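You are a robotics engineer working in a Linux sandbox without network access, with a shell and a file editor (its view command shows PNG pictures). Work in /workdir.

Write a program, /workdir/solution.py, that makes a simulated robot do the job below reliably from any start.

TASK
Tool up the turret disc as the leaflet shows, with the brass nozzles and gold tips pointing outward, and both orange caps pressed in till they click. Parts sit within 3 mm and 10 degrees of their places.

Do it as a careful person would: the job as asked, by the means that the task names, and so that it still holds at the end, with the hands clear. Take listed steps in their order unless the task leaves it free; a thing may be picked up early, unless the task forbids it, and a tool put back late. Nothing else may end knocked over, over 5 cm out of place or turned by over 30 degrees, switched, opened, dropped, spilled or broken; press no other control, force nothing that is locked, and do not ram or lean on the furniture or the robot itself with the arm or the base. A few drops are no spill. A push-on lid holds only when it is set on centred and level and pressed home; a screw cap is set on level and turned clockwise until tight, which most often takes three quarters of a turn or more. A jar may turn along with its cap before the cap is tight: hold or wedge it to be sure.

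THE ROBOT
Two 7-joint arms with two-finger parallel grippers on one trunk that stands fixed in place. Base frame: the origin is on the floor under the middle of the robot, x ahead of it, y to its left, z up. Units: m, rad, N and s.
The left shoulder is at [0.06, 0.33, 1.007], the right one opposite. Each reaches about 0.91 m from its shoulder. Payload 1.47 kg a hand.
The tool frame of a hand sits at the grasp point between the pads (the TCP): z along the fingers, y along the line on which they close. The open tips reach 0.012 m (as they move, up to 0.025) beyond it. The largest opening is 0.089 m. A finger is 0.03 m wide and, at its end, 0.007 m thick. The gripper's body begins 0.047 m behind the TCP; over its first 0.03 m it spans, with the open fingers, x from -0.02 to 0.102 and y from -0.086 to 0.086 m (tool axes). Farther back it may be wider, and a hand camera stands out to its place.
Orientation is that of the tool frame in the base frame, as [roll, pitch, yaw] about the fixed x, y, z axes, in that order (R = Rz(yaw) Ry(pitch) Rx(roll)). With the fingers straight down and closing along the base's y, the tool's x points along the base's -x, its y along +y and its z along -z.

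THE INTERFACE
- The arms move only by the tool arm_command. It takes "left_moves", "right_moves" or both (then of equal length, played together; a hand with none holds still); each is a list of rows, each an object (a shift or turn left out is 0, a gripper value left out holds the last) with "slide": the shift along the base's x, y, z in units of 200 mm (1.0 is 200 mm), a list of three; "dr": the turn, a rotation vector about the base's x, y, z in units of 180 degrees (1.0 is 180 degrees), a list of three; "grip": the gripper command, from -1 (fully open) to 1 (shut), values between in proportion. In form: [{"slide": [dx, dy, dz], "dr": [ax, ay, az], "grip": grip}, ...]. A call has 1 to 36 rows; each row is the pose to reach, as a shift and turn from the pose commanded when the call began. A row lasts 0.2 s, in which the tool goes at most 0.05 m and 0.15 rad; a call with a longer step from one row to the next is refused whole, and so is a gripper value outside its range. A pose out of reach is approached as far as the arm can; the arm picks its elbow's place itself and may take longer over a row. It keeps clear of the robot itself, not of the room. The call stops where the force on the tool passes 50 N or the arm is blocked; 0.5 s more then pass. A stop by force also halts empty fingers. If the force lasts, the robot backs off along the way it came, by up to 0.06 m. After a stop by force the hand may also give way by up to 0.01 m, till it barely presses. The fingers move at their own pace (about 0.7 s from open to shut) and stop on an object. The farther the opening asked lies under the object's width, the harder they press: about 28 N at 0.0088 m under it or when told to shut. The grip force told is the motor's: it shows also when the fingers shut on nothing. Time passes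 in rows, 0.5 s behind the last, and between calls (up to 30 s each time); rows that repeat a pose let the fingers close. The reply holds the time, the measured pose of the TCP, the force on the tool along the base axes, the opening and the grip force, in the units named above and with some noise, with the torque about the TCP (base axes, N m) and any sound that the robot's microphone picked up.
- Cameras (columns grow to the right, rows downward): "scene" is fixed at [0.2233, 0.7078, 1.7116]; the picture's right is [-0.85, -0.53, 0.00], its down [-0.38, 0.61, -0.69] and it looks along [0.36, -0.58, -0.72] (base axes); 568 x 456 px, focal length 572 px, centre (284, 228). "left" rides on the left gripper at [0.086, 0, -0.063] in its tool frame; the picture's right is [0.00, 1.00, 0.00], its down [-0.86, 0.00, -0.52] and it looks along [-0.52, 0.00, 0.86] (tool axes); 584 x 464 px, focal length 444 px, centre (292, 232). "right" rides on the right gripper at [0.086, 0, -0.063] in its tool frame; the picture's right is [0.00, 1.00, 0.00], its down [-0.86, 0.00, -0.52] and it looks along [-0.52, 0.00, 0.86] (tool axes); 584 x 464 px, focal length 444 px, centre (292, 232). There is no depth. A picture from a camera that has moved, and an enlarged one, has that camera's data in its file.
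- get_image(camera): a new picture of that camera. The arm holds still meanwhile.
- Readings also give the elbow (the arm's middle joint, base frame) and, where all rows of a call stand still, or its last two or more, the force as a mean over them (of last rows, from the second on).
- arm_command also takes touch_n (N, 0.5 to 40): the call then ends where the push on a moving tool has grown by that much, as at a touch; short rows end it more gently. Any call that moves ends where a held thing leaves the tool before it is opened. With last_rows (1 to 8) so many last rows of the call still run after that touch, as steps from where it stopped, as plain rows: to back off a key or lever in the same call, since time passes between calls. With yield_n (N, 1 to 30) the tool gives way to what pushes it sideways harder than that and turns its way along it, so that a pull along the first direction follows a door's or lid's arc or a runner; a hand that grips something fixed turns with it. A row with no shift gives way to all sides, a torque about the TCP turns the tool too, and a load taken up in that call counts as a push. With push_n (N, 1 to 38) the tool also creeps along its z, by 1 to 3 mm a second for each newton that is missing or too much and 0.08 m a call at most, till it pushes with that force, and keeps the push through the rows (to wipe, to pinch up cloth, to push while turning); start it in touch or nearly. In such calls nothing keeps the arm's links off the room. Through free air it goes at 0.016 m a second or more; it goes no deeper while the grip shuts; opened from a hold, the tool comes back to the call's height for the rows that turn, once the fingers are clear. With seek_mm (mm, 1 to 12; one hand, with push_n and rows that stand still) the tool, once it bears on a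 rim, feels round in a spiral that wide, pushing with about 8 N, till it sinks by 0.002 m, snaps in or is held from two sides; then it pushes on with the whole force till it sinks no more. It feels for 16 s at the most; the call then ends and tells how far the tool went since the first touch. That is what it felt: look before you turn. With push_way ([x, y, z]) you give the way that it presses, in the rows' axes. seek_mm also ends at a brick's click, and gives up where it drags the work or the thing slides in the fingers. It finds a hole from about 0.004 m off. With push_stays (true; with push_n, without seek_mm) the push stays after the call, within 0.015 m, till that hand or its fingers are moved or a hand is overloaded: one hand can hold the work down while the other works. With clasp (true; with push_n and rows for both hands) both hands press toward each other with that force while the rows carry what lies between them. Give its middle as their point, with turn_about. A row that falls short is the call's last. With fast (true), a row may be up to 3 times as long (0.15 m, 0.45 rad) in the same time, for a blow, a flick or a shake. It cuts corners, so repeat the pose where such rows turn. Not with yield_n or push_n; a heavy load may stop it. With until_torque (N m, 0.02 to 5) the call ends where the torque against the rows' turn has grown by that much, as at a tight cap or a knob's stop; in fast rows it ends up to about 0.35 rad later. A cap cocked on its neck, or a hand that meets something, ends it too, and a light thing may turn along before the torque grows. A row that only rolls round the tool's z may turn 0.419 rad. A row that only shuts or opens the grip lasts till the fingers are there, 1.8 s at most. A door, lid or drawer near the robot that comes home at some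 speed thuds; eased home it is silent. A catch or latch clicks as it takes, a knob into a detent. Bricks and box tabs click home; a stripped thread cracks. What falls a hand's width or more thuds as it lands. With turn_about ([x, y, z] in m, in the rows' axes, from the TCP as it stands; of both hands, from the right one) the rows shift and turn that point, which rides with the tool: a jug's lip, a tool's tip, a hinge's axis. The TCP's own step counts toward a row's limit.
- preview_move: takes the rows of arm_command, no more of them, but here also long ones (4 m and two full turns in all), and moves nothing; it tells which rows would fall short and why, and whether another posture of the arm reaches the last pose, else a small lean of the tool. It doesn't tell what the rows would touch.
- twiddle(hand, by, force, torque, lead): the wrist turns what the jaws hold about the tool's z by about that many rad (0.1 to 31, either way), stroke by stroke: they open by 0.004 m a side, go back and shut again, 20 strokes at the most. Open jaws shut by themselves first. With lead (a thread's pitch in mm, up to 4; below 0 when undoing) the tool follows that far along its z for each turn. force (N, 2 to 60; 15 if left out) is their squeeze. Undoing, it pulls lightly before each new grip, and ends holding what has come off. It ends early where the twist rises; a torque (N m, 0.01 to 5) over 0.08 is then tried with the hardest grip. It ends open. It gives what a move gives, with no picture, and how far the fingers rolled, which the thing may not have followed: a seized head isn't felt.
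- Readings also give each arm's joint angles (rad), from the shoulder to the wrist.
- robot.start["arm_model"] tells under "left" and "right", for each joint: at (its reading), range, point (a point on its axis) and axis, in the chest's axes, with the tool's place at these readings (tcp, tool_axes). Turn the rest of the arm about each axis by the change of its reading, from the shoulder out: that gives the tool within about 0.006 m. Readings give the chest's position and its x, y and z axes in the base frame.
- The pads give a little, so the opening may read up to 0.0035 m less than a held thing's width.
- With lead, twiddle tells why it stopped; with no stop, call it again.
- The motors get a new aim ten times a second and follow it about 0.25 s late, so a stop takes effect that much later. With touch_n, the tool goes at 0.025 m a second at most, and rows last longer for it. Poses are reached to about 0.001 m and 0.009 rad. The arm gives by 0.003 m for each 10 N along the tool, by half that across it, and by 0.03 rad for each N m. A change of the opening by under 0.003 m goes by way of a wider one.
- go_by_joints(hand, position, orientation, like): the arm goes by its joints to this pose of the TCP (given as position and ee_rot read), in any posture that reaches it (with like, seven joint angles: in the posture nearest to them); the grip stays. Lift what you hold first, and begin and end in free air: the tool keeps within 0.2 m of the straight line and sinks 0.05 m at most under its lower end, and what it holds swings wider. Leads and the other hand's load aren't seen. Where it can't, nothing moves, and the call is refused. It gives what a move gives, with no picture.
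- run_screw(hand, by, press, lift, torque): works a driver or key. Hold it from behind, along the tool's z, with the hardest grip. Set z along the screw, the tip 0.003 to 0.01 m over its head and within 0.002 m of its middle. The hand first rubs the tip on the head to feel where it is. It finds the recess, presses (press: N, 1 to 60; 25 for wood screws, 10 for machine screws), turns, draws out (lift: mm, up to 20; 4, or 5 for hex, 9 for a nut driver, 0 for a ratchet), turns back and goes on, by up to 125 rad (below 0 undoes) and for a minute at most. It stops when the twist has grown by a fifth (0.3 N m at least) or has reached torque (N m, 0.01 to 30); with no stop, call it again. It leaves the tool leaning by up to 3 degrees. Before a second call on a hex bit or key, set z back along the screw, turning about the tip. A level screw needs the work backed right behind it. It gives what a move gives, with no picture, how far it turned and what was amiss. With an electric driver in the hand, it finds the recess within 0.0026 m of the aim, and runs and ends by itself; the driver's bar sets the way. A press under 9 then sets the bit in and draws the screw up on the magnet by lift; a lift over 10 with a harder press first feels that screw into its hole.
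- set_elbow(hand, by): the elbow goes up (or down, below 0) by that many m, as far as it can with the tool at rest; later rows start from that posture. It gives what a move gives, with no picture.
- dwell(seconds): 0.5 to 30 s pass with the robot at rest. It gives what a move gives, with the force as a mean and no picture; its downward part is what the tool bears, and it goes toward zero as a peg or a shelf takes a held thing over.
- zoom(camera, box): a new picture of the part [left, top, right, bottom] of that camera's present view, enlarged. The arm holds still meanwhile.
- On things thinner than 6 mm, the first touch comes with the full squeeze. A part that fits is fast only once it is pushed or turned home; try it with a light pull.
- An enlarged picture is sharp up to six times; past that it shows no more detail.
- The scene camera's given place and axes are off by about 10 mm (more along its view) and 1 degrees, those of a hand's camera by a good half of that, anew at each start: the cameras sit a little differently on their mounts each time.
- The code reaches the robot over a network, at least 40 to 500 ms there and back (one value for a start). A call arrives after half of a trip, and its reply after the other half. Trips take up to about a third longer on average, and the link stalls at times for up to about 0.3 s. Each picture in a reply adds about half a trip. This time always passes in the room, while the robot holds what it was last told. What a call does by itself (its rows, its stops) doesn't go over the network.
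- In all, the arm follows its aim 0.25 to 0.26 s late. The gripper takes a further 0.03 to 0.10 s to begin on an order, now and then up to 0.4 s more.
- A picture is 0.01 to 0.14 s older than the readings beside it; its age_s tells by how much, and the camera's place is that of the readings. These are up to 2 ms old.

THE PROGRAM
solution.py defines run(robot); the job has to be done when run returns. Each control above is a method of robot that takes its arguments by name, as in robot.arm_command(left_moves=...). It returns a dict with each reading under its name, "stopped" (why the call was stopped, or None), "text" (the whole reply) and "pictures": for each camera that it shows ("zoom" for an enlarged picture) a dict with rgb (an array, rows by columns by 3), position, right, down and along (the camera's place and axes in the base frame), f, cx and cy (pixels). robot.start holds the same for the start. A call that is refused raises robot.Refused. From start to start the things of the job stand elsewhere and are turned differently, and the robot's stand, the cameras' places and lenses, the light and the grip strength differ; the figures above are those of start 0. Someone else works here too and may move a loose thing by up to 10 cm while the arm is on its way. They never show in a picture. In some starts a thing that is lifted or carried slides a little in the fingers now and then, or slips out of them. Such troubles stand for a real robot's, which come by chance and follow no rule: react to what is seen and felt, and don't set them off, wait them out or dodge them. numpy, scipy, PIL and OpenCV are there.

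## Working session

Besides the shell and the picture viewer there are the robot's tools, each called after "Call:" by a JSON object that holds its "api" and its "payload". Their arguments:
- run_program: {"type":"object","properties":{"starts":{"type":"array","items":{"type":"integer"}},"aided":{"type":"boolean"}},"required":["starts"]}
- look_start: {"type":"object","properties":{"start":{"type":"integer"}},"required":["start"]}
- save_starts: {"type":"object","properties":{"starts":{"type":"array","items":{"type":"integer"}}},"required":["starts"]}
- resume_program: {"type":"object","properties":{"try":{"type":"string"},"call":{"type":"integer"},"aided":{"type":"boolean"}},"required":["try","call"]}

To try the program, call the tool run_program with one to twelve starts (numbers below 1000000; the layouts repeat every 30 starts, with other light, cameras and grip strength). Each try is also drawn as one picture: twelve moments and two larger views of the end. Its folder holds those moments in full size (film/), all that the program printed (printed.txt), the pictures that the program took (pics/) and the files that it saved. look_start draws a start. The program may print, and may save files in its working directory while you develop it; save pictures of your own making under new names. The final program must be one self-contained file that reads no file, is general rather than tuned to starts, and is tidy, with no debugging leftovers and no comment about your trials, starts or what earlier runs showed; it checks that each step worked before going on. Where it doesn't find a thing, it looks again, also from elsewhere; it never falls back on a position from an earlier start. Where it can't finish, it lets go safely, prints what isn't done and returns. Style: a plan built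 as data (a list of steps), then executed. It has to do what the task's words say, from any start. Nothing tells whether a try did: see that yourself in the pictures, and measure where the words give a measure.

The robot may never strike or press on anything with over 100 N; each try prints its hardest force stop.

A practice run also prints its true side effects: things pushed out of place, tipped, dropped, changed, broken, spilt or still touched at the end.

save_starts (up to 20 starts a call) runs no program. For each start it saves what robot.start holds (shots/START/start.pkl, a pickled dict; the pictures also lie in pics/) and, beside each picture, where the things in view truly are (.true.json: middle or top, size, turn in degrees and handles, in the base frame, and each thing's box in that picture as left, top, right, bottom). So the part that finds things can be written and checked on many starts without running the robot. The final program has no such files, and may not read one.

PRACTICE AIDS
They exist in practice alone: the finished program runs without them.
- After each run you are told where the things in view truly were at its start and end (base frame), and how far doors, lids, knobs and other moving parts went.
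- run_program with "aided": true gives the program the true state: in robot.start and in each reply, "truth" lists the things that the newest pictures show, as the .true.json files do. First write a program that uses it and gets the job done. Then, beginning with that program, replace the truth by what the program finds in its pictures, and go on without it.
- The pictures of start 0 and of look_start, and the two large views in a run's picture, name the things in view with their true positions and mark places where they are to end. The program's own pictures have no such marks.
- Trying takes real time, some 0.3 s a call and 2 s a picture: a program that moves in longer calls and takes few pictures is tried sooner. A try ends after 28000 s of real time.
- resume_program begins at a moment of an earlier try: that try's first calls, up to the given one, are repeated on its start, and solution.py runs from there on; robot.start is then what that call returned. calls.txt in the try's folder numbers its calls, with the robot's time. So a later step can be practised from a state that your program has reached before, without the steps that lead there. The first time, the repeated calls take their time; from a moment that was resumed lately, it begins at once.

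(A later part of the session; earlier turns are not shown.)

```bash
cd /workdir; cat src/a_head.py src/b_vision.py
```

```text
"""Tool up the turret disc as the leaflet and the station list show.

The disc and the parts are found in the hand cameras' pictures by matching solid models to
the pictures' edges. Each step of the plan fetches one part, seats it by touch and checks it.
Lengths are in metres; a part's frame has its origin at its foot and x toward its nozzle or tip.
"""
from contextlib import suppress
from dataclasses import dataclass, replace
from functools import cache, cached_property
from itertools import product

import cv2
import numpy as np
from scipy import ndimage
from scipy.optimize import least_squares
from scipy.spatial.transform import Rotation

# ------------------------------------------------------------------ the job

STATION_LIST = {
    1: ("round holder", "red sleeve", "spot drill"),
    2: ("square holder", "roughing tool"),
    3: ("cap",),
    4: ("round holder", "yellow sleeve", "twist drill"),
    5: ("square holder", "finishing tool"),
    6: ("round holder", "green sleeve", "reamer"),
    7: ("cap",),
    8: ("square holder", "chamfering tool"),
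}
LEAFLET_STAGES = ("holder", "cap", "sleeve", "drill", "turning tool")

# ------------------------------------------------------------------ geometry

MM = 0.001
UP = np.array([0.0, 0.0, 1.0])


def unit(v):
    return v / np.maximum(np.linalg.norm(v, axis=-1, keepdims=True), 1e-12)


def turn(rotvec):
    return Rotation.from_rotvec(rotvec).as_matrix()


def rotvec(matrix):
    return Rotation.from_matrix(matrix).as_rotvec()


def wrap(angle):
    return (angle + np.pi) % (2 * np.pi) - np.pi


class Pose:
    """A place and a set of axes."""

    def __init__(self, p=(0, 0, 0), R=np.eye(3)):
        self.p, self.R = np.array(p, float), R

    def __matmul__(self, other):
        return Pose(self.p + self.R @ other.p, self.R @ other.R)

    def __add__(self, shift):
        return Pose(self.p + shift, self.R)

    def inverse(self):
        return Pose(-self.R.T @ self.p, self.R.T)

    def outward(self, points):
        return np.asarray(points) @ self.R.T + self.p

    def inward(self, points):
        return (np.asarray(points) - self.p) @ self.R

    def nudged(self, six):
        """Shifted and turned along its own axes."""
        return self @ Pose(six[:3], turn(six[3:]))

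    @property
    def yaw(self):
        return np.arctan2(self.R[1, 0], self.R[0, 0])

    @property
    def tilt(self):
        return np.arccos(np.clip(self.R[2, 2], -1, 1))


def upright(p, yaw=0.0):
    return Pose(p, turn(UP * yaw))


def spaced(a, b, step):
    count = max(1, round(np.linalg.norm(b - a) / step))
    return a + np.outer((np.arange(count) + 0.5) / count, b - a)


class Prism:
    """A convex outline (mm, anticlockwise) drawn out from low to high along the third of its axes."""

    def __init__(self, outline, low, high, colour=None, axes=np.eye(3), step=2.0, drawn=True, sharp=True):
        corners = np.column_stack([outline, np.zeros(len(outline))]) * MM
        ends = np.roll(corners, -1, axis=0)
        low, high, step = low * MM, high * MM, step * MM
        self.colour, self.flat, self.drawn = colour, low == high, drawn
        along = unit(ends - corners)
        sides = np.cross(along, UP)
        edges, faces = [], []
        middle = corners.mean(axis=0)
        for a, b, way, side, before in zip(corners, ends, along, sides, np.roll(sides, 1, axis=0)):
            rim = spaced(a, b, step)
            edges += [(p + UP * high, way, UP, UP if self.flat else side, True) for p in rim]
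            faces += [(middle + 0.8 * (p - middle) + UP * high, UP) for p in rim[::2]]
            if not self.flat:
                edges += [(p + UP * low, way, -UP, side, True) for p in rim]
                edges += [(p, UP, before, side, before @ side < 0.9) for p in spaced(a + UP * low, a + UP * high, step)]
                faces += [(middle + 0.8 * (p - middle) + UP * low, -UP) for p in rim[::2]]
                faces += [(p + UP * z, side) for p in rim[::2] for z in spaced(np.array([low]), np.array([high]), 3 * step)]
        self.points, self.ways, self.first, self.second = (np.array([e[i] for e in edges]) @ axes for i in range(4))
        self.sharp = np.array([e[4] and sharp for e in edges])
        self.spots, self.spot_normals = (np.array([f[i] for f in faces]) @ axes for i in range(2))
        skin = np.vstack([self.points, self.spots])
        self.skin = skin[np.unique(np.round(skin / (4 * MM)), axis=0, return_index=True)[1]]
        self.normals = np.vstack([sides, UP, -UP]) @ axes
        self.offsets = np.r_[np.sum(sides * corners, axis=1), high, -low]
        self.volume = np.cross(corners, ends)[:, 2].sum() / 2 * (high - low)
        self.centre = (middle + UP * (low + high) / 2) @ axes

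    def distance(self, points):
        """How far the points lie outside (a lower bound)."""
        return np.max(points @ self.normals.T - self.offsets, axis=-1)

    def hides(self, points, eye):
        """Whether the prism lies between each point and the eye."""
        outside = points @ self.normals.T - self.offsets + 0.3 * MM
        rate = (eye - points) @ self.normals.T
        crossing = -outside / np.where(np.abs(rate) < 1e-9, 1e-9, rate)
        enters = np.max(np.where(rate <= -1e-9, crossing, 0), axis=1)
        leaves = np.min(np.where(rate > -1e-9, crossing, 1), axis=1)
        return enters < leaves


class Shape:
    """Prisms joined into one body; flat ones are the rims of holes and markings."""

    def __init__(self, *prisms):
        self.prisms = prisms
        self.solids = [p for p in prisms if not p.flat]
        for name in ("points", "ways", "first", "second", "sharp"):
            setattr(self, name, np.concatenate([getattr(p, name) for p in prisms if p.drawn]))
        self.skin = np.vstack([p.skin for p in self.solids])
        self.middle = (self.skin.min(axis=0) + self.skin.max(axis=0)) / 2
        self.radius = np.linalg.norm(self.skin - self.middle, axis=1).max()
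        self.volume = sum(p.volume for p in self.solids)
        self.centre = sum(p.centre * p.volume for p in self.solids) / self.volume

    def distance(self, points):
        return np.min([s.distance(points) for s in self.solids], axis=0)

    def hides(self, points, eye):
        return np.any([s.hides(points, eye) for s in self.solids], axis=0)

    def outline(self, eye):
        """The edge points that face the eye, with their directions."""
        first, second = (np.sum(n * (eye - self.points), axis=1) > 0 for n in (self.first, self.second))
        shown = (first ^ second) | (self.sharp & first & second)
        return self.points[shown], self.ways[shown]


def circle(radius, x=0.0, y=0.0, corners=32):
    angles = (np.arange(corners) + 0.5) * 2 * np.pi / corners
    radius = radius * 2 / (1 + np.cos(np.pi / corners))
    return np.column_stack([x + radius * np.cos(angles), y + radius * np.sin(angles)])


def box(x0, x1, y0, y1):
    return np.array([[x0, y0], [x1, y0], [x1, y1], [x0, y1]], float)


SIDE_ON = np.array([[1.0, 0, 0], [0, 0, 1], [0, -1, 0]])    # outline in x and z, drawn out along y
FACE_ON = np.array([[0.0, 1, 0], [0, 0, 1], [1, 0, 0]])     # outline in y and z, drawn out along x

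# ------------------------------------------------------------------ the things


ALL_ROUND = tuple(np.radians(np.arange(0, 360, 10)))
ALONG, ACROSS = (0.0, np.pi), (np.pi / 2, -np.pi / 2)


@dataclass(frozen=True, eq=False)
class Kind:
    """A kind of thing. Headings are those of the hand against the thing's x; pinches and zones are in mm."""
    name: str
    shape: Shape
    stage: str = None           # of the leaflet
    colour: str = None          # by which it is spotted
    keyed: bool = True          # whether its turn about its axis matters
    pinches: tuple = ()         # for seating it: the fingers' lowest corner over the foot and behind the axis, headings
    zones: tuple = ()           # where else the pads can take it: from, to, headings
    racked: tuple = (0, 0)      # in its rack: foot over the table, length hidden
    seated: tuple = (0, 0)      # at its station: foot over the disc, length hidden
    twisted: bool = False       # whether its top is told from its foot by spiral flutes

    @cached_property
    def mark(self):
        """The middle and the size of the patch by which it is spotted."""
        points = np.vstack([prism.points for prism in self.shape.prisms if prism.colour == self.colour])
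        return (points.min(axis=0) + points.max(axis=0)) / 2, np.ptp(points, axis=0).max()


def holder(name, body, hole, nozzle, pinches, sides):
    shape = Shape(Prism(circle(9.5), 0, 32), Prism(body, 32, 66), Prism(hole, 66, 66),
                  Prism(circle(3.1, nozzle, corners=16), 66, 73, "yellow"))
    zones = ((0, 31, ALL_ROUND), *((33, 66, headings) for headings in sides))
    return Kind(name, shape, "holder", "yellow", True, pinches, zones, (0.008, 0.032), (-0.032, 0.032))


def cap():
    shape = Shape(Prism(circle(8), 0, 12, "orange"), Prism(circle(15.7), 12, 15.5, "orange"), Prism(circle(10.8), 15, 28, "orange"))
    zones = ((0, 11, ALL_ROUND), (12, 16, ALL_ROUND), (16, 28, ALL_ROUND))
    return Kind("cap", shape, "cap", "orange", False, ((17.2, 8, ALL_ROUND),), zones, (0.008, 0.012), (-0.012, 0.012))


def sleeve(colour, bore):
    shape = Shape(Prism(circle(10.8), 0, 22), Prism(circle(14), 22, 36, colour), Prism(circle(bore), 36, 36))
    zones = ((0, 21, ALL_ROUND), (22, 36, ALL_ROUND))
    return Kind(f"{colour} sleeve", shape, "sleeve", colour, False, ((23.8, 8, ALL_ROUND),), zones, (0.010, 0.022), (0.012, 0.022))


def drill(name, colour, radius, length, point, low, twisted=False):
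    shape = Shape(Prism(circle(radius - 0.2), 0, 46), Prism(circle(radius), 46, 54, colour),
                  Prism(circle(radius - 0.2), 54, length - point, sharp=point < 2), Prism(circle(2), length - point, length, drawn=False))
    zones = ((0, length - 8, ALL_ROUND),)
    return Kind(name, shape, "drill", colour, False, ((low, 8, ALL_ROUND),), zones, (0.008, 0.024), (0.008, 0.040), twisted)


def turning_tool(name, colour, insert):
    head = [[-8, 63], [8, 63], [17, 74.5], [13.5, 81], [-2, 81], [-8, 75]]
    shape = Shape(Prism(box(-8, 8, -8, 8), 0, 64, colour), Prism(np.array(head), -8, 8, colour, SIDE_ON),
                  Prism(np.array(insert), -8.5, 8.5, "yellow", SIDE_ON))
    pinches, zones = ((54, 1, (np.pi,)), (42, 22, (0.0,))), ((0, 75, ALONG), (0, 60, ACROSS))
    return Kind(name, shape, "turning tool", "yellow", True, pinches, zones, (0.008, 0.024), (0.008, 0.026))


KINDS = {kind.name: kind for kind in (
    holder("round holder", circle(21.8, corners=48), circle(12), 18, ((40, 10, ALL_ROUND),), (ALL_ROUND,)),
    holder("square holder", box(-20, 24, -20, 20), box(-9, 9, -9, 9), 19.5,
           ((40, 8, (0.0,)), (40, 12, (np.pi,)), (40, 10, ACROSS)), (ALONG, ACROSS)),
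    cap(), sleeve("red", 7.3), sleeve("yellow", 8.3), sleeve("green", 9.3),
    drill("spot drill", "red", 6, 75, 6, 45), drill("twist drill", "yellow", 7, 105, 4, 56, twisted=True),
    drill("reamer", "green", 8, 90, 1, 50),
    turning_tool("roughing tool", "dark", [[8, 71], [20, 72.5], [21, 84.5], [9, 83]]),
    turning_tool("finishing tool", "silver", [[2, 66], [14.5, 72], [21, 84.5], [9, 78.5]]),
    turning_tool("chamfering tool", "blue", [[9, 72.5], [21, 72.5], [21, 84.5], [9, 84.5]]),
)}


def slab(name, length, width, height, step=8):
    return Kind(name, Shape(Prism(box(-length / 2, length / 2, -width / 2, width / 2), min(height, 0), max(height, 0), step=step)))


TABLE = slab("table", 2000, 3000, -50, step=1000)
BASE_PLATE = slab("base plate", 270, 270, 12)
RACKS = {slab("holder tray", 170, 240, 40): ("holder",), slab("cap tray", 50, 140, 20): ("cap",),
         slab("tool block", 255, 225, 32): ("sleeve", "drill", "turning tool")}

DISC_HEIGHT = 0.056             # its top over the table
BORE_CIRCLE = 0.090
OCTAGON = circle(122.5 * (1 + 1 / np.cos(np.pi / 8)) / 2, corners=8)


def station_angle(station):
    """Stations run clockwise from the arrow."""
    return -(station - 1) * np.pi / 4


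def bore_rim(station):
    rim = circle(11.6, BORE_CIRCLE / MM, corners=24)
    rim = rim[rim[:, 0] > BORE_CIRCLE / MM - 9.8]
    return Prism(rim @ turn(UP * station_angle(station))[:2, :2].T, 0, 0, step=4)


DISC = Kind("disc", Shape(
    Prism(OCTAGON, -44, 0, step=10, drawn=False), Prism(OCTAGON, 0, 0, step=5),
    Prism(circle(34, corners=48), 2.4, 2.4, step=4),
    Prism(np.array([[10.5, -13.5], [31, 0], [10.5, 13.5]]), 2.8, 2.8, "yellow"),
    *map(bore_rim, STATION_LIST)), colour="yellow")


@dataclass(eq=False)
class Thing:
    """A thing where it was seen; `floor` is the height of the rim of the hole that it is known to stand in."""
    kind: Kind
    pose: Pose
    floor: float = -np.inf
    score: float = 0.0

    @property
    def middle(self):
        return self.pose.outward(self.kind.shape.middle)

    @property
    def in_hole(self):
        return self.floor > self.pose.p[2]

    @property
    def skin(self):
        return self.pose.outward(self.kind.shape.skin)

    def distance(self, points):
        return self.kind.shape.distance(self.pose.inward(points))


def gaps(shape, pose, things, horizon=0.03):
    """The room between a placed shape and each solid of the things near it."""
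    skin = pose.outward(shape.skin)
    found = [horizon]
    for thing in things:
        near = skin[np.linalg.norm(skin - thing.middle, axis=1) < thing.kind.shape.radius + horizon]
        for solid in thing.kind.shape.solids if len(near) else ():
            found.append(min(solid.distance(thing.pose.inward(near)).min(),
                             shape.distance(pose.inward(thing.pose.outward(solid.skin))).min(), horizon))
    return np.array(found)


def hand_axes(heading, lean):
    """The tool's axes with the fingers down, the camera toward `heading` and the fingers leaning that way."""
    return turn(UP * heading) @ turn([0, -lean, 0]) @ np.diag([1.0, -1.0, -1.0])


WIDEST = 0.089
PINCH = UP * 0.015              # about where the pads bear on a part, in the tool frame


def finger_length(gap):
    """How far the fingertips reach beyond the TCP."""
    return 0.025 - 0.013 * (gap / WIDEST) ** 3


@cache
def hand_shape(gap):
    """Two pads, the links behind them, the body, its side box and the camera, in the tool frame."""
    half, tip = gap / MM / 2, finger_length(gap) / MM
    pad = np.array([[half, tip - 45], [half + 15, tip - 45], [half + 13, tip - 8], [half + 7, tip], [half, tip]])
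    link = np.array([[half, -50], [min(half + 52, 86), -50], [half + 16, tip - 45], [half, tip - 45]])
    fingers = [Prism(outline[::side] * [side, 1], -15, 15, axes=FACE_ON, step=4) for outline in (pad, link) for side in (1, -1)]
    body = np.array([[-40, -260], [40, -260], [38, -145], [30, -47], [-20, -47], [-38, -145]])
    camera = np.array([[34, -123], [84, -98], [104, -83], [88, -61], [67, -72], [30, -108]])
    return Shape(*fingers, Prism(body, -52, 52, axes=SIDE_ON, step=10), Prism(box(-54, -25, -18, 18), -116, -76, step=8),
< truncated lines 349-565 >
...[np.sum((view.pixels(pose.outward(points)) - edges) * normals, axis=1) for view, points, edges, normals in pairs]
        return np.concatenate(off + [np.ravel([move, *mounts]) / 0.05])

    first = np.concatenate([np.zeros(len(freedoms))] + [camera.mount for camera in cameras])
    values = least_squares(misfit, first, loss="cauchy", f_scale=slack, x_scale=MM, max_nfev=20).x
    misfit(values)
    return replace(thing, pose=thing.pose.nudged(values[:len(freedoms)] @ freedoms))


def fitted(thing, views, freedoms, others=(), reaches=(4, 2.5, 2)):
    """The thing moved along `freedoms` till its outline lies on the pictures' edges."""
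    for reach in reaches:
        thing = adjusted(thing, [edge_pairs(thing, view, others, reach) for view in views], freedoms, reach / 6)
    return rated(thing, views, others)


def grid(half, step):
    steps = np.arange(-half, half + step / 2, step)
    return np.stack(np.meshgrid(steps, steps, [0.0], indexing="ij"), axis=-1)[:, :, 0]


def colour_spots(kind, views, heights, centre, count, known=()):
    """The points at these heights where the views agree on seeing the kind's colour, best first."""
    plane = grid(0.22, 2 * MM) + centre * [1, 1, 0]
    masks = [view.unexplained(kind.colour, known) for view in views]
    size = np.clip(kind.mark[1] / (6 * MM), 1.5, 4)
    layers = []
    for height in heights:
        seen = [sample(mask, view.pixels(plane + UP * height)) for view, mask in zip(views, masks)]
        agreed = np.sum(seen, axis=0) - np.max(seen, axis=0)
        layers.append(cv2.GaussianBlur(agreed, (0, 0), size) - cv2.GaussianBlur(agreed, (0, 0), 4 + 2 * size))
    layers = np.array(layers)
    peaks = np.argwhere((layers == ndimage.maximum_filter(layers, (7, 11, 11))) & (layers > 0.02))
    layer, row, column = peaks[np.argsort(-layers[tuple(peaks.T)])].T
    spots = plane[row, column] + np.outer(np.asarray(heights)[layer], UP)
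    return spots[np.sum([view.shows(spots, known) for view in views], axis=0) >= 2][:count]


def standing_at(kind, pivot, spot, foot, floor, views, yaws, shifts, others=()):
    """The best match for a thing of this kind that stands with its point `pivot` near the spot."""
    matches = []
    for yaw in yaws:
        pose = upright([*spot[:2], foot], yaw)
        thing = Thing(kind, pose + pose.R @ pivot * [-1, -1, 0], floor)
        scores = edge_match(thing, views, others, shifts.reshape(-1, 3))
        matches.append(replace(thing, pose=thing.pose + shifts.reshape(-1, 3)[scores.argmax()], score=scores.max()))
    return best_of(matches)


def best_of(matches):
    return max(matches, key=lambda thing: thing.score, default=None)


def disc_in(view, disc):
    """The disc as this view alone shows it, from a camera that may sit well off its reported place."""
    layers = [(grid(36 * MM, 1.5 * MM).reshape(-1, 3) + UP * depth) @ view.eye.R.T for depth in np.arange(-48, 49, 8) * MM]
    shift = np.vstack(layers)[np.argmax([edge_match(disc, [view], (), shifts) for shifts in layers])]
    return by_its_arrow(fitted(Thing(DISC, disc.pose + shift), [view], np.eye(6), reaches=(12, 8, 4, 2)), [view])


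def by_its_arrow(disc, views):
    """Of the eight turns that give the disc the same outline, the one that puts its arrow right."""
    return best_of(rated(Thing(DISC, disc.pose @ upright([0, 0, 0], station_angle(station))), views) for station in STATION_LIST)


def find_disc(views, centre):
    """The disc, found by its yellow arrow at whatever height."""
    guesses = [standing_at(DISC, DISC.mark[0], spot, spot[2], -np.inf, views[:1], np.radians(range(0, 360, 5)), grid(8 * MM, 2 * MM))
               for spot in colour_spots(DISC, views, centre[2] + np.arange(-0.2, 0.2, 0.008), centre, 20)]
    seen = best_of(disc_in(views[0], guess) for guess in sorted(guesses, key=lambda thing: -thing.score)[:3])
    return seen and replace(seen, pose=upright(seen.pose.p, seen.pose.yaw))


def calibrated(disc, views):
    """The disc's place, solved together with the mounts of the cameras that took the views; the worse camera sets its score."""
    matches = [(disc_in(view, disc), view) for view in views]
    pairs = [edge_pairs(seen, view, (), 2) for seen, view in matches if seen.score > SURE and (disc.pose.inverse() @ seen.pose).R[0, 0] > 0.9]
    cameras = list(dict.fromkeys(view.camera for view in views))
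    for slack in (20, 2, 0.3):
        disc = adjusted(disc, pairs, (X, Y, Z, YAW), slack, cameras)
    return replace(disc, score=min(rated(disc, [view for view in views if view.camera is camera]).score for camera in cameras))


def find_slab(kind, views, centre, table, others):
    guess = standing_at(kind, np.zeros(3), centre, table, table, views, np.radians(range(0, 180, 3)), grid(24 * MM, 2 * MM), others)
    return fitted(guess, views, (X, Y, YAW), others)


def at_place(part, place, tolerance=3.5 * MM):
    off = place.pose.inverse() @ part.pose
    turned = part.kind.keyed and abs(off.yaw) > np.radians(9)
    return np.linalg.norm(part.middle - place.middle) < tolerance and off.tilt < np.radians(8) and not turned


def right_way_up(part, views, others=()):
    """Whether the part would match no better if turned end for end about its coloured patch; a drill's outline can't tell."""
    turned = replace(part, pose=part.pose @ Pose(2 * part.kind.mark[0] * UP, turn([np.pi, 0, 0])))
    return part.kind.stage == "drill" or fitted(turned, views, (X, Y, Z), others).score < 1.05 * part.score


def find_racked(views, centre, table, known, earlier):
    """The parts that stand in racks, where they were `earlier` or elsewhere; each spot goes to the kind that matches it best."""
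    matches = []
    for kind in KINDS.values():
        foot, pivot = table + kind.racked[0], kind.mark[0]
        yaws, shifts = (np.radians(range(0, 360, 15)), grid(6 * MM, 2 * MM)) if kind.keyed else ([0], grid(12 * MM, 2 * MM))
        spots = [*colour_spots(kind, views, [foot + pivot[2]], centre, 14, known),
                 *(part.pose.outward(pivot) for part in earlier if part.kind is kind)]
        for spot in (spot for spot in spots if sum(view.frames(spot) for view in views) >= len(views) - 1):
            guess = standing_at(kind, pivot, spot, foot, foot + kind.racked[1], views, yaws, shifts)
            if guess.score > SURE / 2:
                match = fitted(guess, views, (X, Y, YAW) if kind.keyed else (X, Y))
                matches.append(replace(match, score=match.score * finish_match(match, views)))
    found = []
    for match in sorted(matches, key=lambda thing: -thing.score):
        if match.score > SURE and all(np.linalg.norm((match.middle - other.middle)[:2]) > 0.025 for other in found):
            if at_place(fitted(match, views, np.eye(6)), match, 5 * MM) and right_way_up(match, views):
                found.append(match)
    return found


# ------------------------------------------------------------------ seeing a part in any pose

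def likeness(shape, places, axes, views, blur, thin):
    """A quick score for many poses of a shape at once, from every `thin`th edge point, heedless of what hides what."""
    points, ways, first, second, sharp = (getattr(shape, name)[::thin] for name in ("points", "ways", "first", "second", "sharp"))
    sums = {}

    def add(name, which, values, weights):
        sums[name] = sums.get(name, 0) + np.array([np.bincount(which, w, len(places)) for w in (values * weights, weights)])

    def project(view, turns, origins, local):
        seen = np.einsum("kij,kj->ki", turns, local) + origins
        column, row = np.clip(np.rint(seen[:, :2] / seen[:, 2:] * view.f + view.centre), 0, view.size - 1).astype(int).T
        return seen, row, column

    for view in views:
        turns, origins = view.eye.R.T @ axes, view.eye.inward(places)
        eyes = -np.einsum("nji,nj->ni", turns, origins)
        a, b = (eyes @ normals.T > np.sum(normals * points, axis=1) for normals in (first, second))
        which, shown = np.nonzero((a ^ b) | (sharp & a & b))
        seen, row, column = project(view, turns[which], origins[which], points[shown])
        way = np.einsum("kij,kj->ki", turns[which], ways[shown])
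        way = way[:, :2] - seen[:, :2] * way[:, 2:] / seen[:, 2:]
        direction = np.rint(np.arctan2(-way[:, 0], way[:, 1]) * 8 / np.pi).astype(int) % 8
        add("edge", which, view.lines(blur)[row, column, direction], np.linalg.norm(way, axis=1))
        for prism in (p for p in shape.prisms if p.colour):
            some = slice(None, None, max(1, len(prism.spots) // 40))
            which, shown = np.nonzero(unit(eyes) @ prism.spot_normals[some].T > 0.25)
            _, row, column = project(view, turns[which], origins[which], prism.spots[some][shown])
            add(prism.colour, which, view.colours[prism.colour][row, column], np.ones(len(which)))
    edge, *tints = (total / np.maximum(weight, 1) for total, weight in sums.values())
    return edge * (0.4 + 0.6 * np.mean(tints, axis=0))


RANDOM = np.random.default_rng(0)
# poses kept, offspring of each, their scatter in degrees and in mm, blur, thinning
GENERATIONS = ((60, 30, 14, 4, 4, 3), (24, 40, 8, 2.5, 3, 3), (12, 60, 5, 1.5, 1, 2), (6, 80, 3, 1, 0, 2), (4, 80, 1.5, 0.5, 0, 2))


def bred(kind, views, pivot, spots, axes):
    """The best poses that come of scattering the best of these again and again; the part's `pivot` is at the spots."""
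    score = likeness(kind.shape, spots - axes @ pivot, axes, views, 6, 4)
    for keep, brood, degrees, mm, blur, thin in GENERATIONS:
        parents = np.repeat(np.argsort(-score)[:keep], brood)
        shift, twist = RANDOM.normal(size=(2, len(parents), 3)) * RANDOM.uniform(0.2, 1, (len(parents), 1))
        shift[::brood] = twist[::brood] = 0
        spots, axes = spots[parents] + shift * mm * MM, axes[parents] @ turn(twist * np.radians(degrees) * [0.7, 0.7, 2])
        score = likeness(kind.shape, spots - axes @ pivot, axes, views, blur, thin).reshape(-1, brood)
        best = np.arange(len(score)) * brood + score.argmax(axis=1)
        spots, axes, score = spots[best], axes[best], score.max(axis=1)
    return [Pose(spot - R @ pivot, R) for spot, R in zip(spots, axes)]


def spins(count):
    return turn(np.outer(RANDOM.uniform(-np.pi, np.pi, count), UP))


def guesses_by_colour(kind, views, spots):
    count = 3000 if kind.keyed else 1000
    for spot in spots:
        yield from bred(kind, views, kind.mark[0], RANDOM.normal(spot, 2 * MM, (count, 3)), Rotation.random(count, RANDOM).as_matrix())


def guesses_for_holder(kind, views, centre, known):
    """A holder may lie on its nozzle, so it is also looked for wherever the surfaces look like steel."""
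    for corner in grid(0.1, 0.2).reshape(-1, 3):
        spots = grid(0.1, 2 * MM).reshape(-1, 3) + (centre + corner) * [1, 1, 0]
        for thing in known:
            under = thing.kind.shape.hides(thing.pose.inward(spots), thing.pose.inward(centre + 100 * UP))
            spots[under, 2] = thing.skin[:, 2].max()
        spots += UP * 0.021
        spots = spots[sum(view.shows(spots, known) * sample(view.colours["steel"], view.pixels(spots)) for view in views) > 1.5]
        if len(spots):
            tilts, quarters = np.radians(RANDOM.choice([90, 90, 105, 170], 8000)), RANDOM.integers(4, size=8000) * np.pi / 2
            axes = spins(8000) @ turn(np.outer(tilts, [0, 1, 0])) @ turn(np.outer(quarters, UP))
            yield from bred(kind, views, UP * 0.049, RANDOM.choice(spots, 8000), axes)


def guesses_like(thing, views):
    """The thing as it is, spun about its axis, slid along it and turned end for end."""
    yield thing.pose
    for flip, pivot in product((0, np.pi), (thing.kind.shape.middle * UP, thing.kind.mark[0] * UP)):
        axes = thing.pose.R @ turn([flip, 0, 0]) @ spins(600) @ turn(RANDOM.normal(0, 0.1, (600, 3)))
        spots = thing.pose.outward(RANDOM.normal(pivot, [2 * MM, 2 * MM, 6 * MM], (600, 3)))
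        yield from bred(thing.kind, views, pivot, spots, axes)[:2]


def judged(kind, pose, views, known):
    """The guess fitted; it scores only if enough of it is seen, it rests on something and it enters nothing but a hole."""
    thing = fitted(Thing(kind, pose), views, np.eye(6), known, reaches=(3, 2))
    seen = sum(len(view.outline(thing, known)[0]) for view in views)
    whole = sum(len(kind.shape.outline(thing.pose.inward(view.eye.p))[0]) for view in views)
    room = np.min([other.distance(thing.skin) for other in known], axis=0)
    lowest = thing.skin[:, 2] < thing.skin[:, 2].min() + 0.04
    in_hole = lowest & (np.abs(kind.shape.skin[:, 2] - kind.mark[0][2]) > 5 * MM) & (abs(thing.pose.R[2, 2]) > 0.35)
    apart = min(np.linalg.norm(thing.middle - other.middle) for other in known)
    possible = (room.min() < 5 * MM and apart > 0.012) * ramp(room[~in_hole].min(), -14 * MM, -5 * MM)
    return replace(thing, score=thing.score * ramp(seen / whole, 0, 0.4) * finish_match(thing, views, known) * possible)


def find_stray(kind, views, centre, table, known, hunch=None):
    """The best match for a part that is none of the known things, however it lies."""
    guesses = [*guesses_by_colour(kind, views, colour_spots(kind, views, table + np.arange(0.004, 0.17, 0.005), centre, 10, known))]
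    if hunch:
        guesses += guesses_like(hunch, views)
    elif kind.stage == "holder":
        guesses += guesses_for_holder(kind, views, centre, known)
    matches = sorted((judged(kind, pose, views, known) for pose in guesses), key=lambda thing: -thing.score)
    return best_of(judged(kind, pose, views, known) for match in matches[:2] for pose in guesses_like(match, views))


def find_held(part, hand, gap, views):
    """The part, which was last known to be here, as it sits between this hand's pads now."""
    kind, closing = part.kind, hand.R[:, 1]
    pivot = part.pose.inward(hand.outward(PINCH)) * UP
    guesses, matches = [part.pose], []
    for swivel in np.radians([0, 0, -60, 60, -120, 120]):
        axes = turn(np.outer(RANDOM.normal(swivel, 0.4, 2000), closing)) @ part.pose.R @ spins(2000)
        slides = RANDOM.normal(0, [6 * MM, 0, 6 * MM], (2000, 3)) @ hand.R.T + axes[:, :, 2] * RANDOM.normal(0, 8 * MM, (2000, 1))
        guesses += bred(kind, views, pivot, part.pose.outward(pivot) + slides, axes)[:3]
    fingers = [Thing(Kind("hand", Shape(*hand_shape(round(gap, 3)).solids[:5])), hand)]
    for pose in guesses:
        level = turn(np.cross(closing, pose.R[:, 2]) * (closing @ pose.R[:, 2])) @ pose.R
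        pose = Pose(pose.outward(pivot) - level @ pivot, level)
        freedoms = [X, Y, Z, np.r_[0, 0, 0, closing @ level]] + [YAW] * kind.keyed
        match = fitted(Thing(kind, pose), views, freedoms, fingers, reaches=(8, 5, 3, 2))
        off_centre = (match.pose.p - part.pose.p) @ closing
        if abs(off_centre) < 5 * MM and match.distance(hand.outward(PINCH)) < 0.02:
            matches.append(replace(match, pose=match.pose + -off_centre * closing))
    return best_of(matches)
```

```bash
cd /workdir; tail -5 src/a_head.py; sed -n 1,220p src/b_vision.py
```

```text
    fingers = [Prism(outline[::side] * [side, 1], -15, 15, axes=FACE_ON, step=4) for outline in (pad, link) for side in (1, -1)]
    body = np.array([[-40, -260], [40, -260], [38, -145], [30, -47], [-20, -47], [-38, -145]])
    camera = np.array([[34, -123], [84, -98], [104, -83], [88, -61], [67, -72], [30, -108]])
    return Shape(*fingers, Prism(body, -52, 52, axes=SIDE_ON, step=10), Prism(box(-54, -25, -18, 18), -116, -76, step=8),
                 Prism(camera, -25, 25, axes=SIDE_ON, step=8))


# ------------------------------------------------------------------ seeing

def ramp(value, low, high):
    return np.clip((value - low) / (high - low), 0, 1)


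def colour_masks(rgb):
    """For each colour of the job, how much each pixel looks like it (0 to 1)."""
    image = cv2.GaussianBlur(rgb.astype(np.float32), (0, 0), 0.8)
    hue, _, value = cv2.split(cv2.cvtColor(image, cv2.COLOR_RGB2HSV))
    purity = (value - image.min(axis=2)) / (value + 12)
    light = value / np.percentile(value, 70)

    def tone(first, last, fade, least):
        off = np.abs((hue - (first + last) / 2 + 180) % 360 - 180) - (last - first) / 2
        return ramp(off, fade, 0) * ramp(purity, least - 0.2, least)

    blue = tone(190, 240, 15, 0.55)
    return {"red": tone(-15, 20, 10, 0.65), "orange": tone(18, 30, 6, 0.7), "yellow": tone(40, 54, 7, 0.62),
            "green": tone(80, 160, 25, 0.5), "blue": blue,
            "dark": ramp(light, 0.5, 0.3) * (1 - blue), "silver": ramp(light, 0.3, 0.5) * (1 - blue),
            "steel": np.maximum(ramp(light, 0.4, 0.25), ramp(purity, 0.33, 0.2) * ramp(light, 1.3, 0.6)) * (1 - tone(100, 190, 15, 0.3))}


def sample(image, pixels, method=cv2.INTER_LINEAR):
    flat = np.asarray(pixels, np.float32).reshape(-1, 2)
    count = len(flat)
    flat = np.pad(flat, ((0, -count % 1024 + 1024), (0, 0))).reshape(-1, 1024, 2)
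    values = cv2.remap(image, flat, None, method)
    return values.reshape((-1,) + image.shape[2:])[:count].reshape(pixels.shape[:-1] + image.shape[2:])


class Camera:
    """A hand camera and how it truly sits against the place that the robot reports."""

    def __init__(self, on_hand):
        self.on_hand, self.mount = on_hand, np.zeros(6)


def reported_pose(picture):
    axes = np.column_stack([picture["right"], picture["down"], picture["along"]])
    return Pose(picture["position"], Rotation.from_matrix(axes).as_matrix())


class View:
    """One picture of a hand camera."""

    def __init__(self, picture, camera, gap):
        self.camera, self.reported = camera, reported_pose(picture)
        self.hand, self.fingers = self.reported @ camera.on_hand.inverse(), Shape(*hand_shape(round(gap, 3)).solids[:4])
        self.f, self.centre = picture["f"], np.array([picture["cx"], picture["cy"]]) - 0.5
        rgb = np.asarray(picture["rgb"])
        self.size = np.array(rgb.shape[1::-1])
        self.colours = colour_masks(rgb)
        self.image = cv2.GaussianBlur(16 * np.sqrt(rgb.astype(np.float32) + 8), (0, 0), 0.8)
        dx, dy = (cv2.Sobel(self.image, cv2.CV_32F, *order) / 8 for order in ((1, 0), (0, 1)))
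        xx, yy, xy = (np.mean(a * b, axis=2) for a, b in ((dx, dx), (dy, dy), (dx, dy)))
        self.grain = np.dstack([xx - yy, 2 * xy]) / (xx + yy + 3.0 ** 2)[..., None]
        self.line_maps = {}

    @property
    def eye(self):
        return self.reported.nudged(self.camera.mount)

    def pixels(self, points):
        seen = self.eye.inward(points)
        return seen[..., :2] / np.maximum(seen[..., 2:], 1e-3) * self.f + self.centre

    def frames(self, points, margin=4):
        pixels = self.pixels(points)
        return np.all((pixels > margin) & (pixels < self.size - 1 - margin), axis=-1)

    def shows(self, points, things):
        """Whether the points are in the picture and hidden by neither the things nor the fingers."""
        eye = self.eye.p
        shown = self.frames(points)
        for shape, pose in [(self.fingers, self.hand)] + [(t.kind.shape, t.pose) for t in things]:
            way, middle = unit(points - eye), pose.outward(shape.middle) - eye
            near = shown & (np.linalg.norm(np.cross(way, middle), axis=1) < shape.radius)
            if near.any():
                shown[near] = ~shape.hides(pose.inward(points[near]), pose.inward(eye))
        return shown

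    def outline(self, thing, others=()):
        """The thing's edge points in view (its own frame), their pixels and the edges' normals there."""
        points, ways = thing.kind.shape.outline(thing.pose.inward(self.eye.p))
        world = thing.pose.outward(points)
        shown = (world[:, 2] > thing.floor - MM) & self.shows(world, [thing, *others])
        pixels = self.pixels(world[shown])
        along = self.pixels(thing.pose.outward(points[shown] + MM * ways[shown])) - pixels
        length = np.linalg.norm(along, axis=1)
        long_enough = length > 0.3 * np.max(length, initial=0)
        return points[shown][long_enough], pixels[long_enough], unit(along[long_enough])[:, ::-1] * [1, -1]

    def sideways(self, thing):
        """The two shifts of the thing that this view alone can measure."""
        return [np.r_[axis @ thing.pose.R, 0, 0, 0] for axis in self.eye.R.T[:2]]

    def surface(self, thing, prism, others, among=slice(None)):
        """Those spots on one prism of the thing that are in plain view."""
        spots, normals = thing.pose.outward(prism.spots[among]), prism.spot_normals[among] @ thing.pose.R.T
        facing = np.sum(normals * unit(self.eye.p - spots), axis=1) > 0.25
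        return spots[facing & (spots[:, 2] > thing.floor + MM) & self.shows(spots, [thing, *others])]

    def lines(self, blur):
        """For eight directions, how clearly an edge of that direction passes within `blur` pixels."""
        if blur not in self.line_maps:
            angles = np.arange(8) * np.pi / 4
            maps = np.maximum(self.grain @ np.float32([np.cos(angles), np.sin(angles)]), 0) ** 2
            if blur:
                widened = cv2.dilate(maps, cv2.getStructuringElement(cv2.MORPH_ELLIPSE, (2 * blur + 1,) * 2))
                maps = (widened + np.minimum(cv2.GaussianBlur(maps, (0, 0), 0.8 * blur) * (1 + blur / 2), 1)) / 2
            self.line_maps[blur] = (maps - 0.6 * maps.mean(axis=2, keepdims=True)).astype(np.float16)
        return self.line_maps[blur]

    def unexplained(self, colour, known):
        """The colour's mask without the known things' patches of that colour."""
        mask = self.colours[colour].copy()
        for thing in known:
            for prism in (p for p in thing.kind.shape.prisms if p.colour == colour):
                corners = thing.pose.outward(prism.skin)
                if self.frames(corners).any():
                    patch = cv2.convexHull(np.rint(self.pixels(corners)).astype(np.int32))
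                    cv2.polylines(cv2.fillConvexPoly(mask, patch, 0), [patch], True, 0, 5)
        return mask

    def edges(self, pixels, normals, reach):
        """Where the picture's edges lie within `reach` pixels of these, and which of them are clear."""
        steps = np.arange(-reach - 1, reach + 1.01, 0.25)
        line = pixels[:, None] + normals[:, None] * steps[:, None]
        beside = (normals[:, ::-1] * [1, -1])[:, None]
        profile = sum(sample(self.image, line + k * beside, cv2.INTER_CUBIC) for k in (-1, 0, 1)) / 3
        slope, steps = np.linalg.norm(profile[:, 4:] - profile[:, :-4], axis=2) / np.sqrt(3), steps[2:-2]
        peak = (slope[:, 1:-1] >= slope[:, :-2]) & (slope[:, 1:-1] >= slope[:, 2:])
        best = 1 + np.argmax(peak * np.sqrt(slope[:, 1:-1]) * np.exp(-(steps[1:-1] / reach) ** 2), axis=1)
        a, b, c = (slope[np.arange(len(best)), best + k] for k in (-1, 0, 1))
        offset = steps[best] + 0.25 * np.clip(0.5 * (a - c) / np.minimum(a - 2 * b + c, -1e-6), -1, 1)
        return pixels + normals * offset[:, None], (b > 2.5) & (np.abs(offset) < reach)


def edge_match(thing, views, others=(), shifts=np.zeros((1, 3))):
    """How well the pictures' edges follow the thing's outline, for each shift of it (1 at best)."""
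    total, count = np.zeros(len(shifts)), 0
    for view in views:
        points, _, normals = view.outline(thing, others)
        grain = sample(view.grain, view.pixels(thing.pose.outward(points) + shifts[:, None]))
        across = np.column_stack([normals[:, 0] ** 2 - normals[:, 1] ** 2, 2 * normals[:, 0] * normals[:, 1]])
        total, count = total + np.sum(grain * across, axis=(1, 2)), count + len(points)
    return total / max(count, 20)


def colour_match(thing, views, others=()):
    """How well the least matching of the thing's colours is borne out (1 at best, a little less if none is in view)."""
    seen = {}
    for prism, view in product(thing.kind.shape.prisms, views):
        if prism.colour:
            spots = view.surface(thing, prism, others)
            seen.setdefault(prism.colour, []).extend(sample(view.colours[prism.colour], view.pixels(spots)))
    return min((ramp(np.mean(values), 0, 0.4) for values in seen.values() if len(values) > 3), default=0.88 if seen else 1.0)


FINISHES = ("dark", "silver", "blue")


def finish_match(thing, views, others=()):
    """1 unless a polished part's upward faces, which alone show its own colour, look more like another finish."""
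    own, seen = thing.kind.shape.prisms[0].colour, dict.fromkeys(FINISHES, 3.0)
    for prism, view in product(thing.kind.shape.prisms, views):
        if prism.colour in FINISHES:
            pixels = view.pixels(view.surface(thing, prism, others, among=prism.spot_normals @ thing.pose.R[2] > 0.5))
            seen = {finish: count + sample(view.colours[finish], pixels).sum() for finish, count in seen.items()}
    return seen.get(own, 3.0) / max(seen.values())


def spiral_match(drill, views, others=()):
    """How much more the edges slant on a drill's flutes than on its shank; below 0 if it is the other way round."""
    shank, _, flutes, _ = drill.kind.shape.prisms
    evidence = []
    for (prism, sign), view in product(((flutes, 1), (shank, -1)), views):
        spots = view.surface(drill, prism, others, among=prism.spot_normals[:, 2] == 0)
        x, y = unit(view.pixels(spots + MM * drill.pose.R[:, 2]) - view.pixels(spots)).T
        slant = np.sum(sample(view.grain, view.pixels(spots)) * np.column_stack([2 * x * y, y * y - x * x]), axis=1)
        evidence.extend(sign * (slant - 0.06))
    return np.sum(evidence) / max(len(evidence), 20)


def rated(thing, views, others=()):
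    score = edge_match(thing, views, others)[0] * colour_match(thing, views, others)
    if thing.kind.twisted:
        score *= ramp(spiral_match(thing, views, others), -0.12, 0)
    return replace(thing, score=float(score))


X, Y, Z, ROLL, PITCH, YAW = np.eye(6)
SURE = 0.4                      # the score from which a match counts


def edge_pairs(thing, view, others, reach):
    """The thing's outline points, each with the picture's edge next to it."""
    points, pixels, normals = view.outline(thing, others)
    edges, clear = view.edges(pixels, normals, reach)
    return view, points[clear], edges[clear], normals[clear]


def adjusted(thing, pairs, freedoms, slack, cameras=()):
    """The thing moved along `freedoms` to bring the pairs together; the cameras' mounts are solved with it."""
    freedoms = np.array(freedoms)

    def misfit(values):
        move, mounts = values[:len(freedoms)] @ freedoms, values[len(freedoms):].reshape(-1, 6)
        for camera, mount in zip(cameras, mounts):
            camera.mount = mount
        pose = thing.pose.nudged(move)
        off = [np.sum((view.pixels(pose.outward(points)) - edges) * normals, axis=1) for view, points, edges, normals in pairs]
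        return np.concatenate(off + [np.ravel([move, *mounts]) / 0.05])

    first = np.concatenate([np.zeros(len(freedoms))] + [camera.mount for camera in cameras])
    values = least_squares(misfit, first, loss="cauchy", f_scale=slack, x_scale=MM, max_nfev=20).x
```

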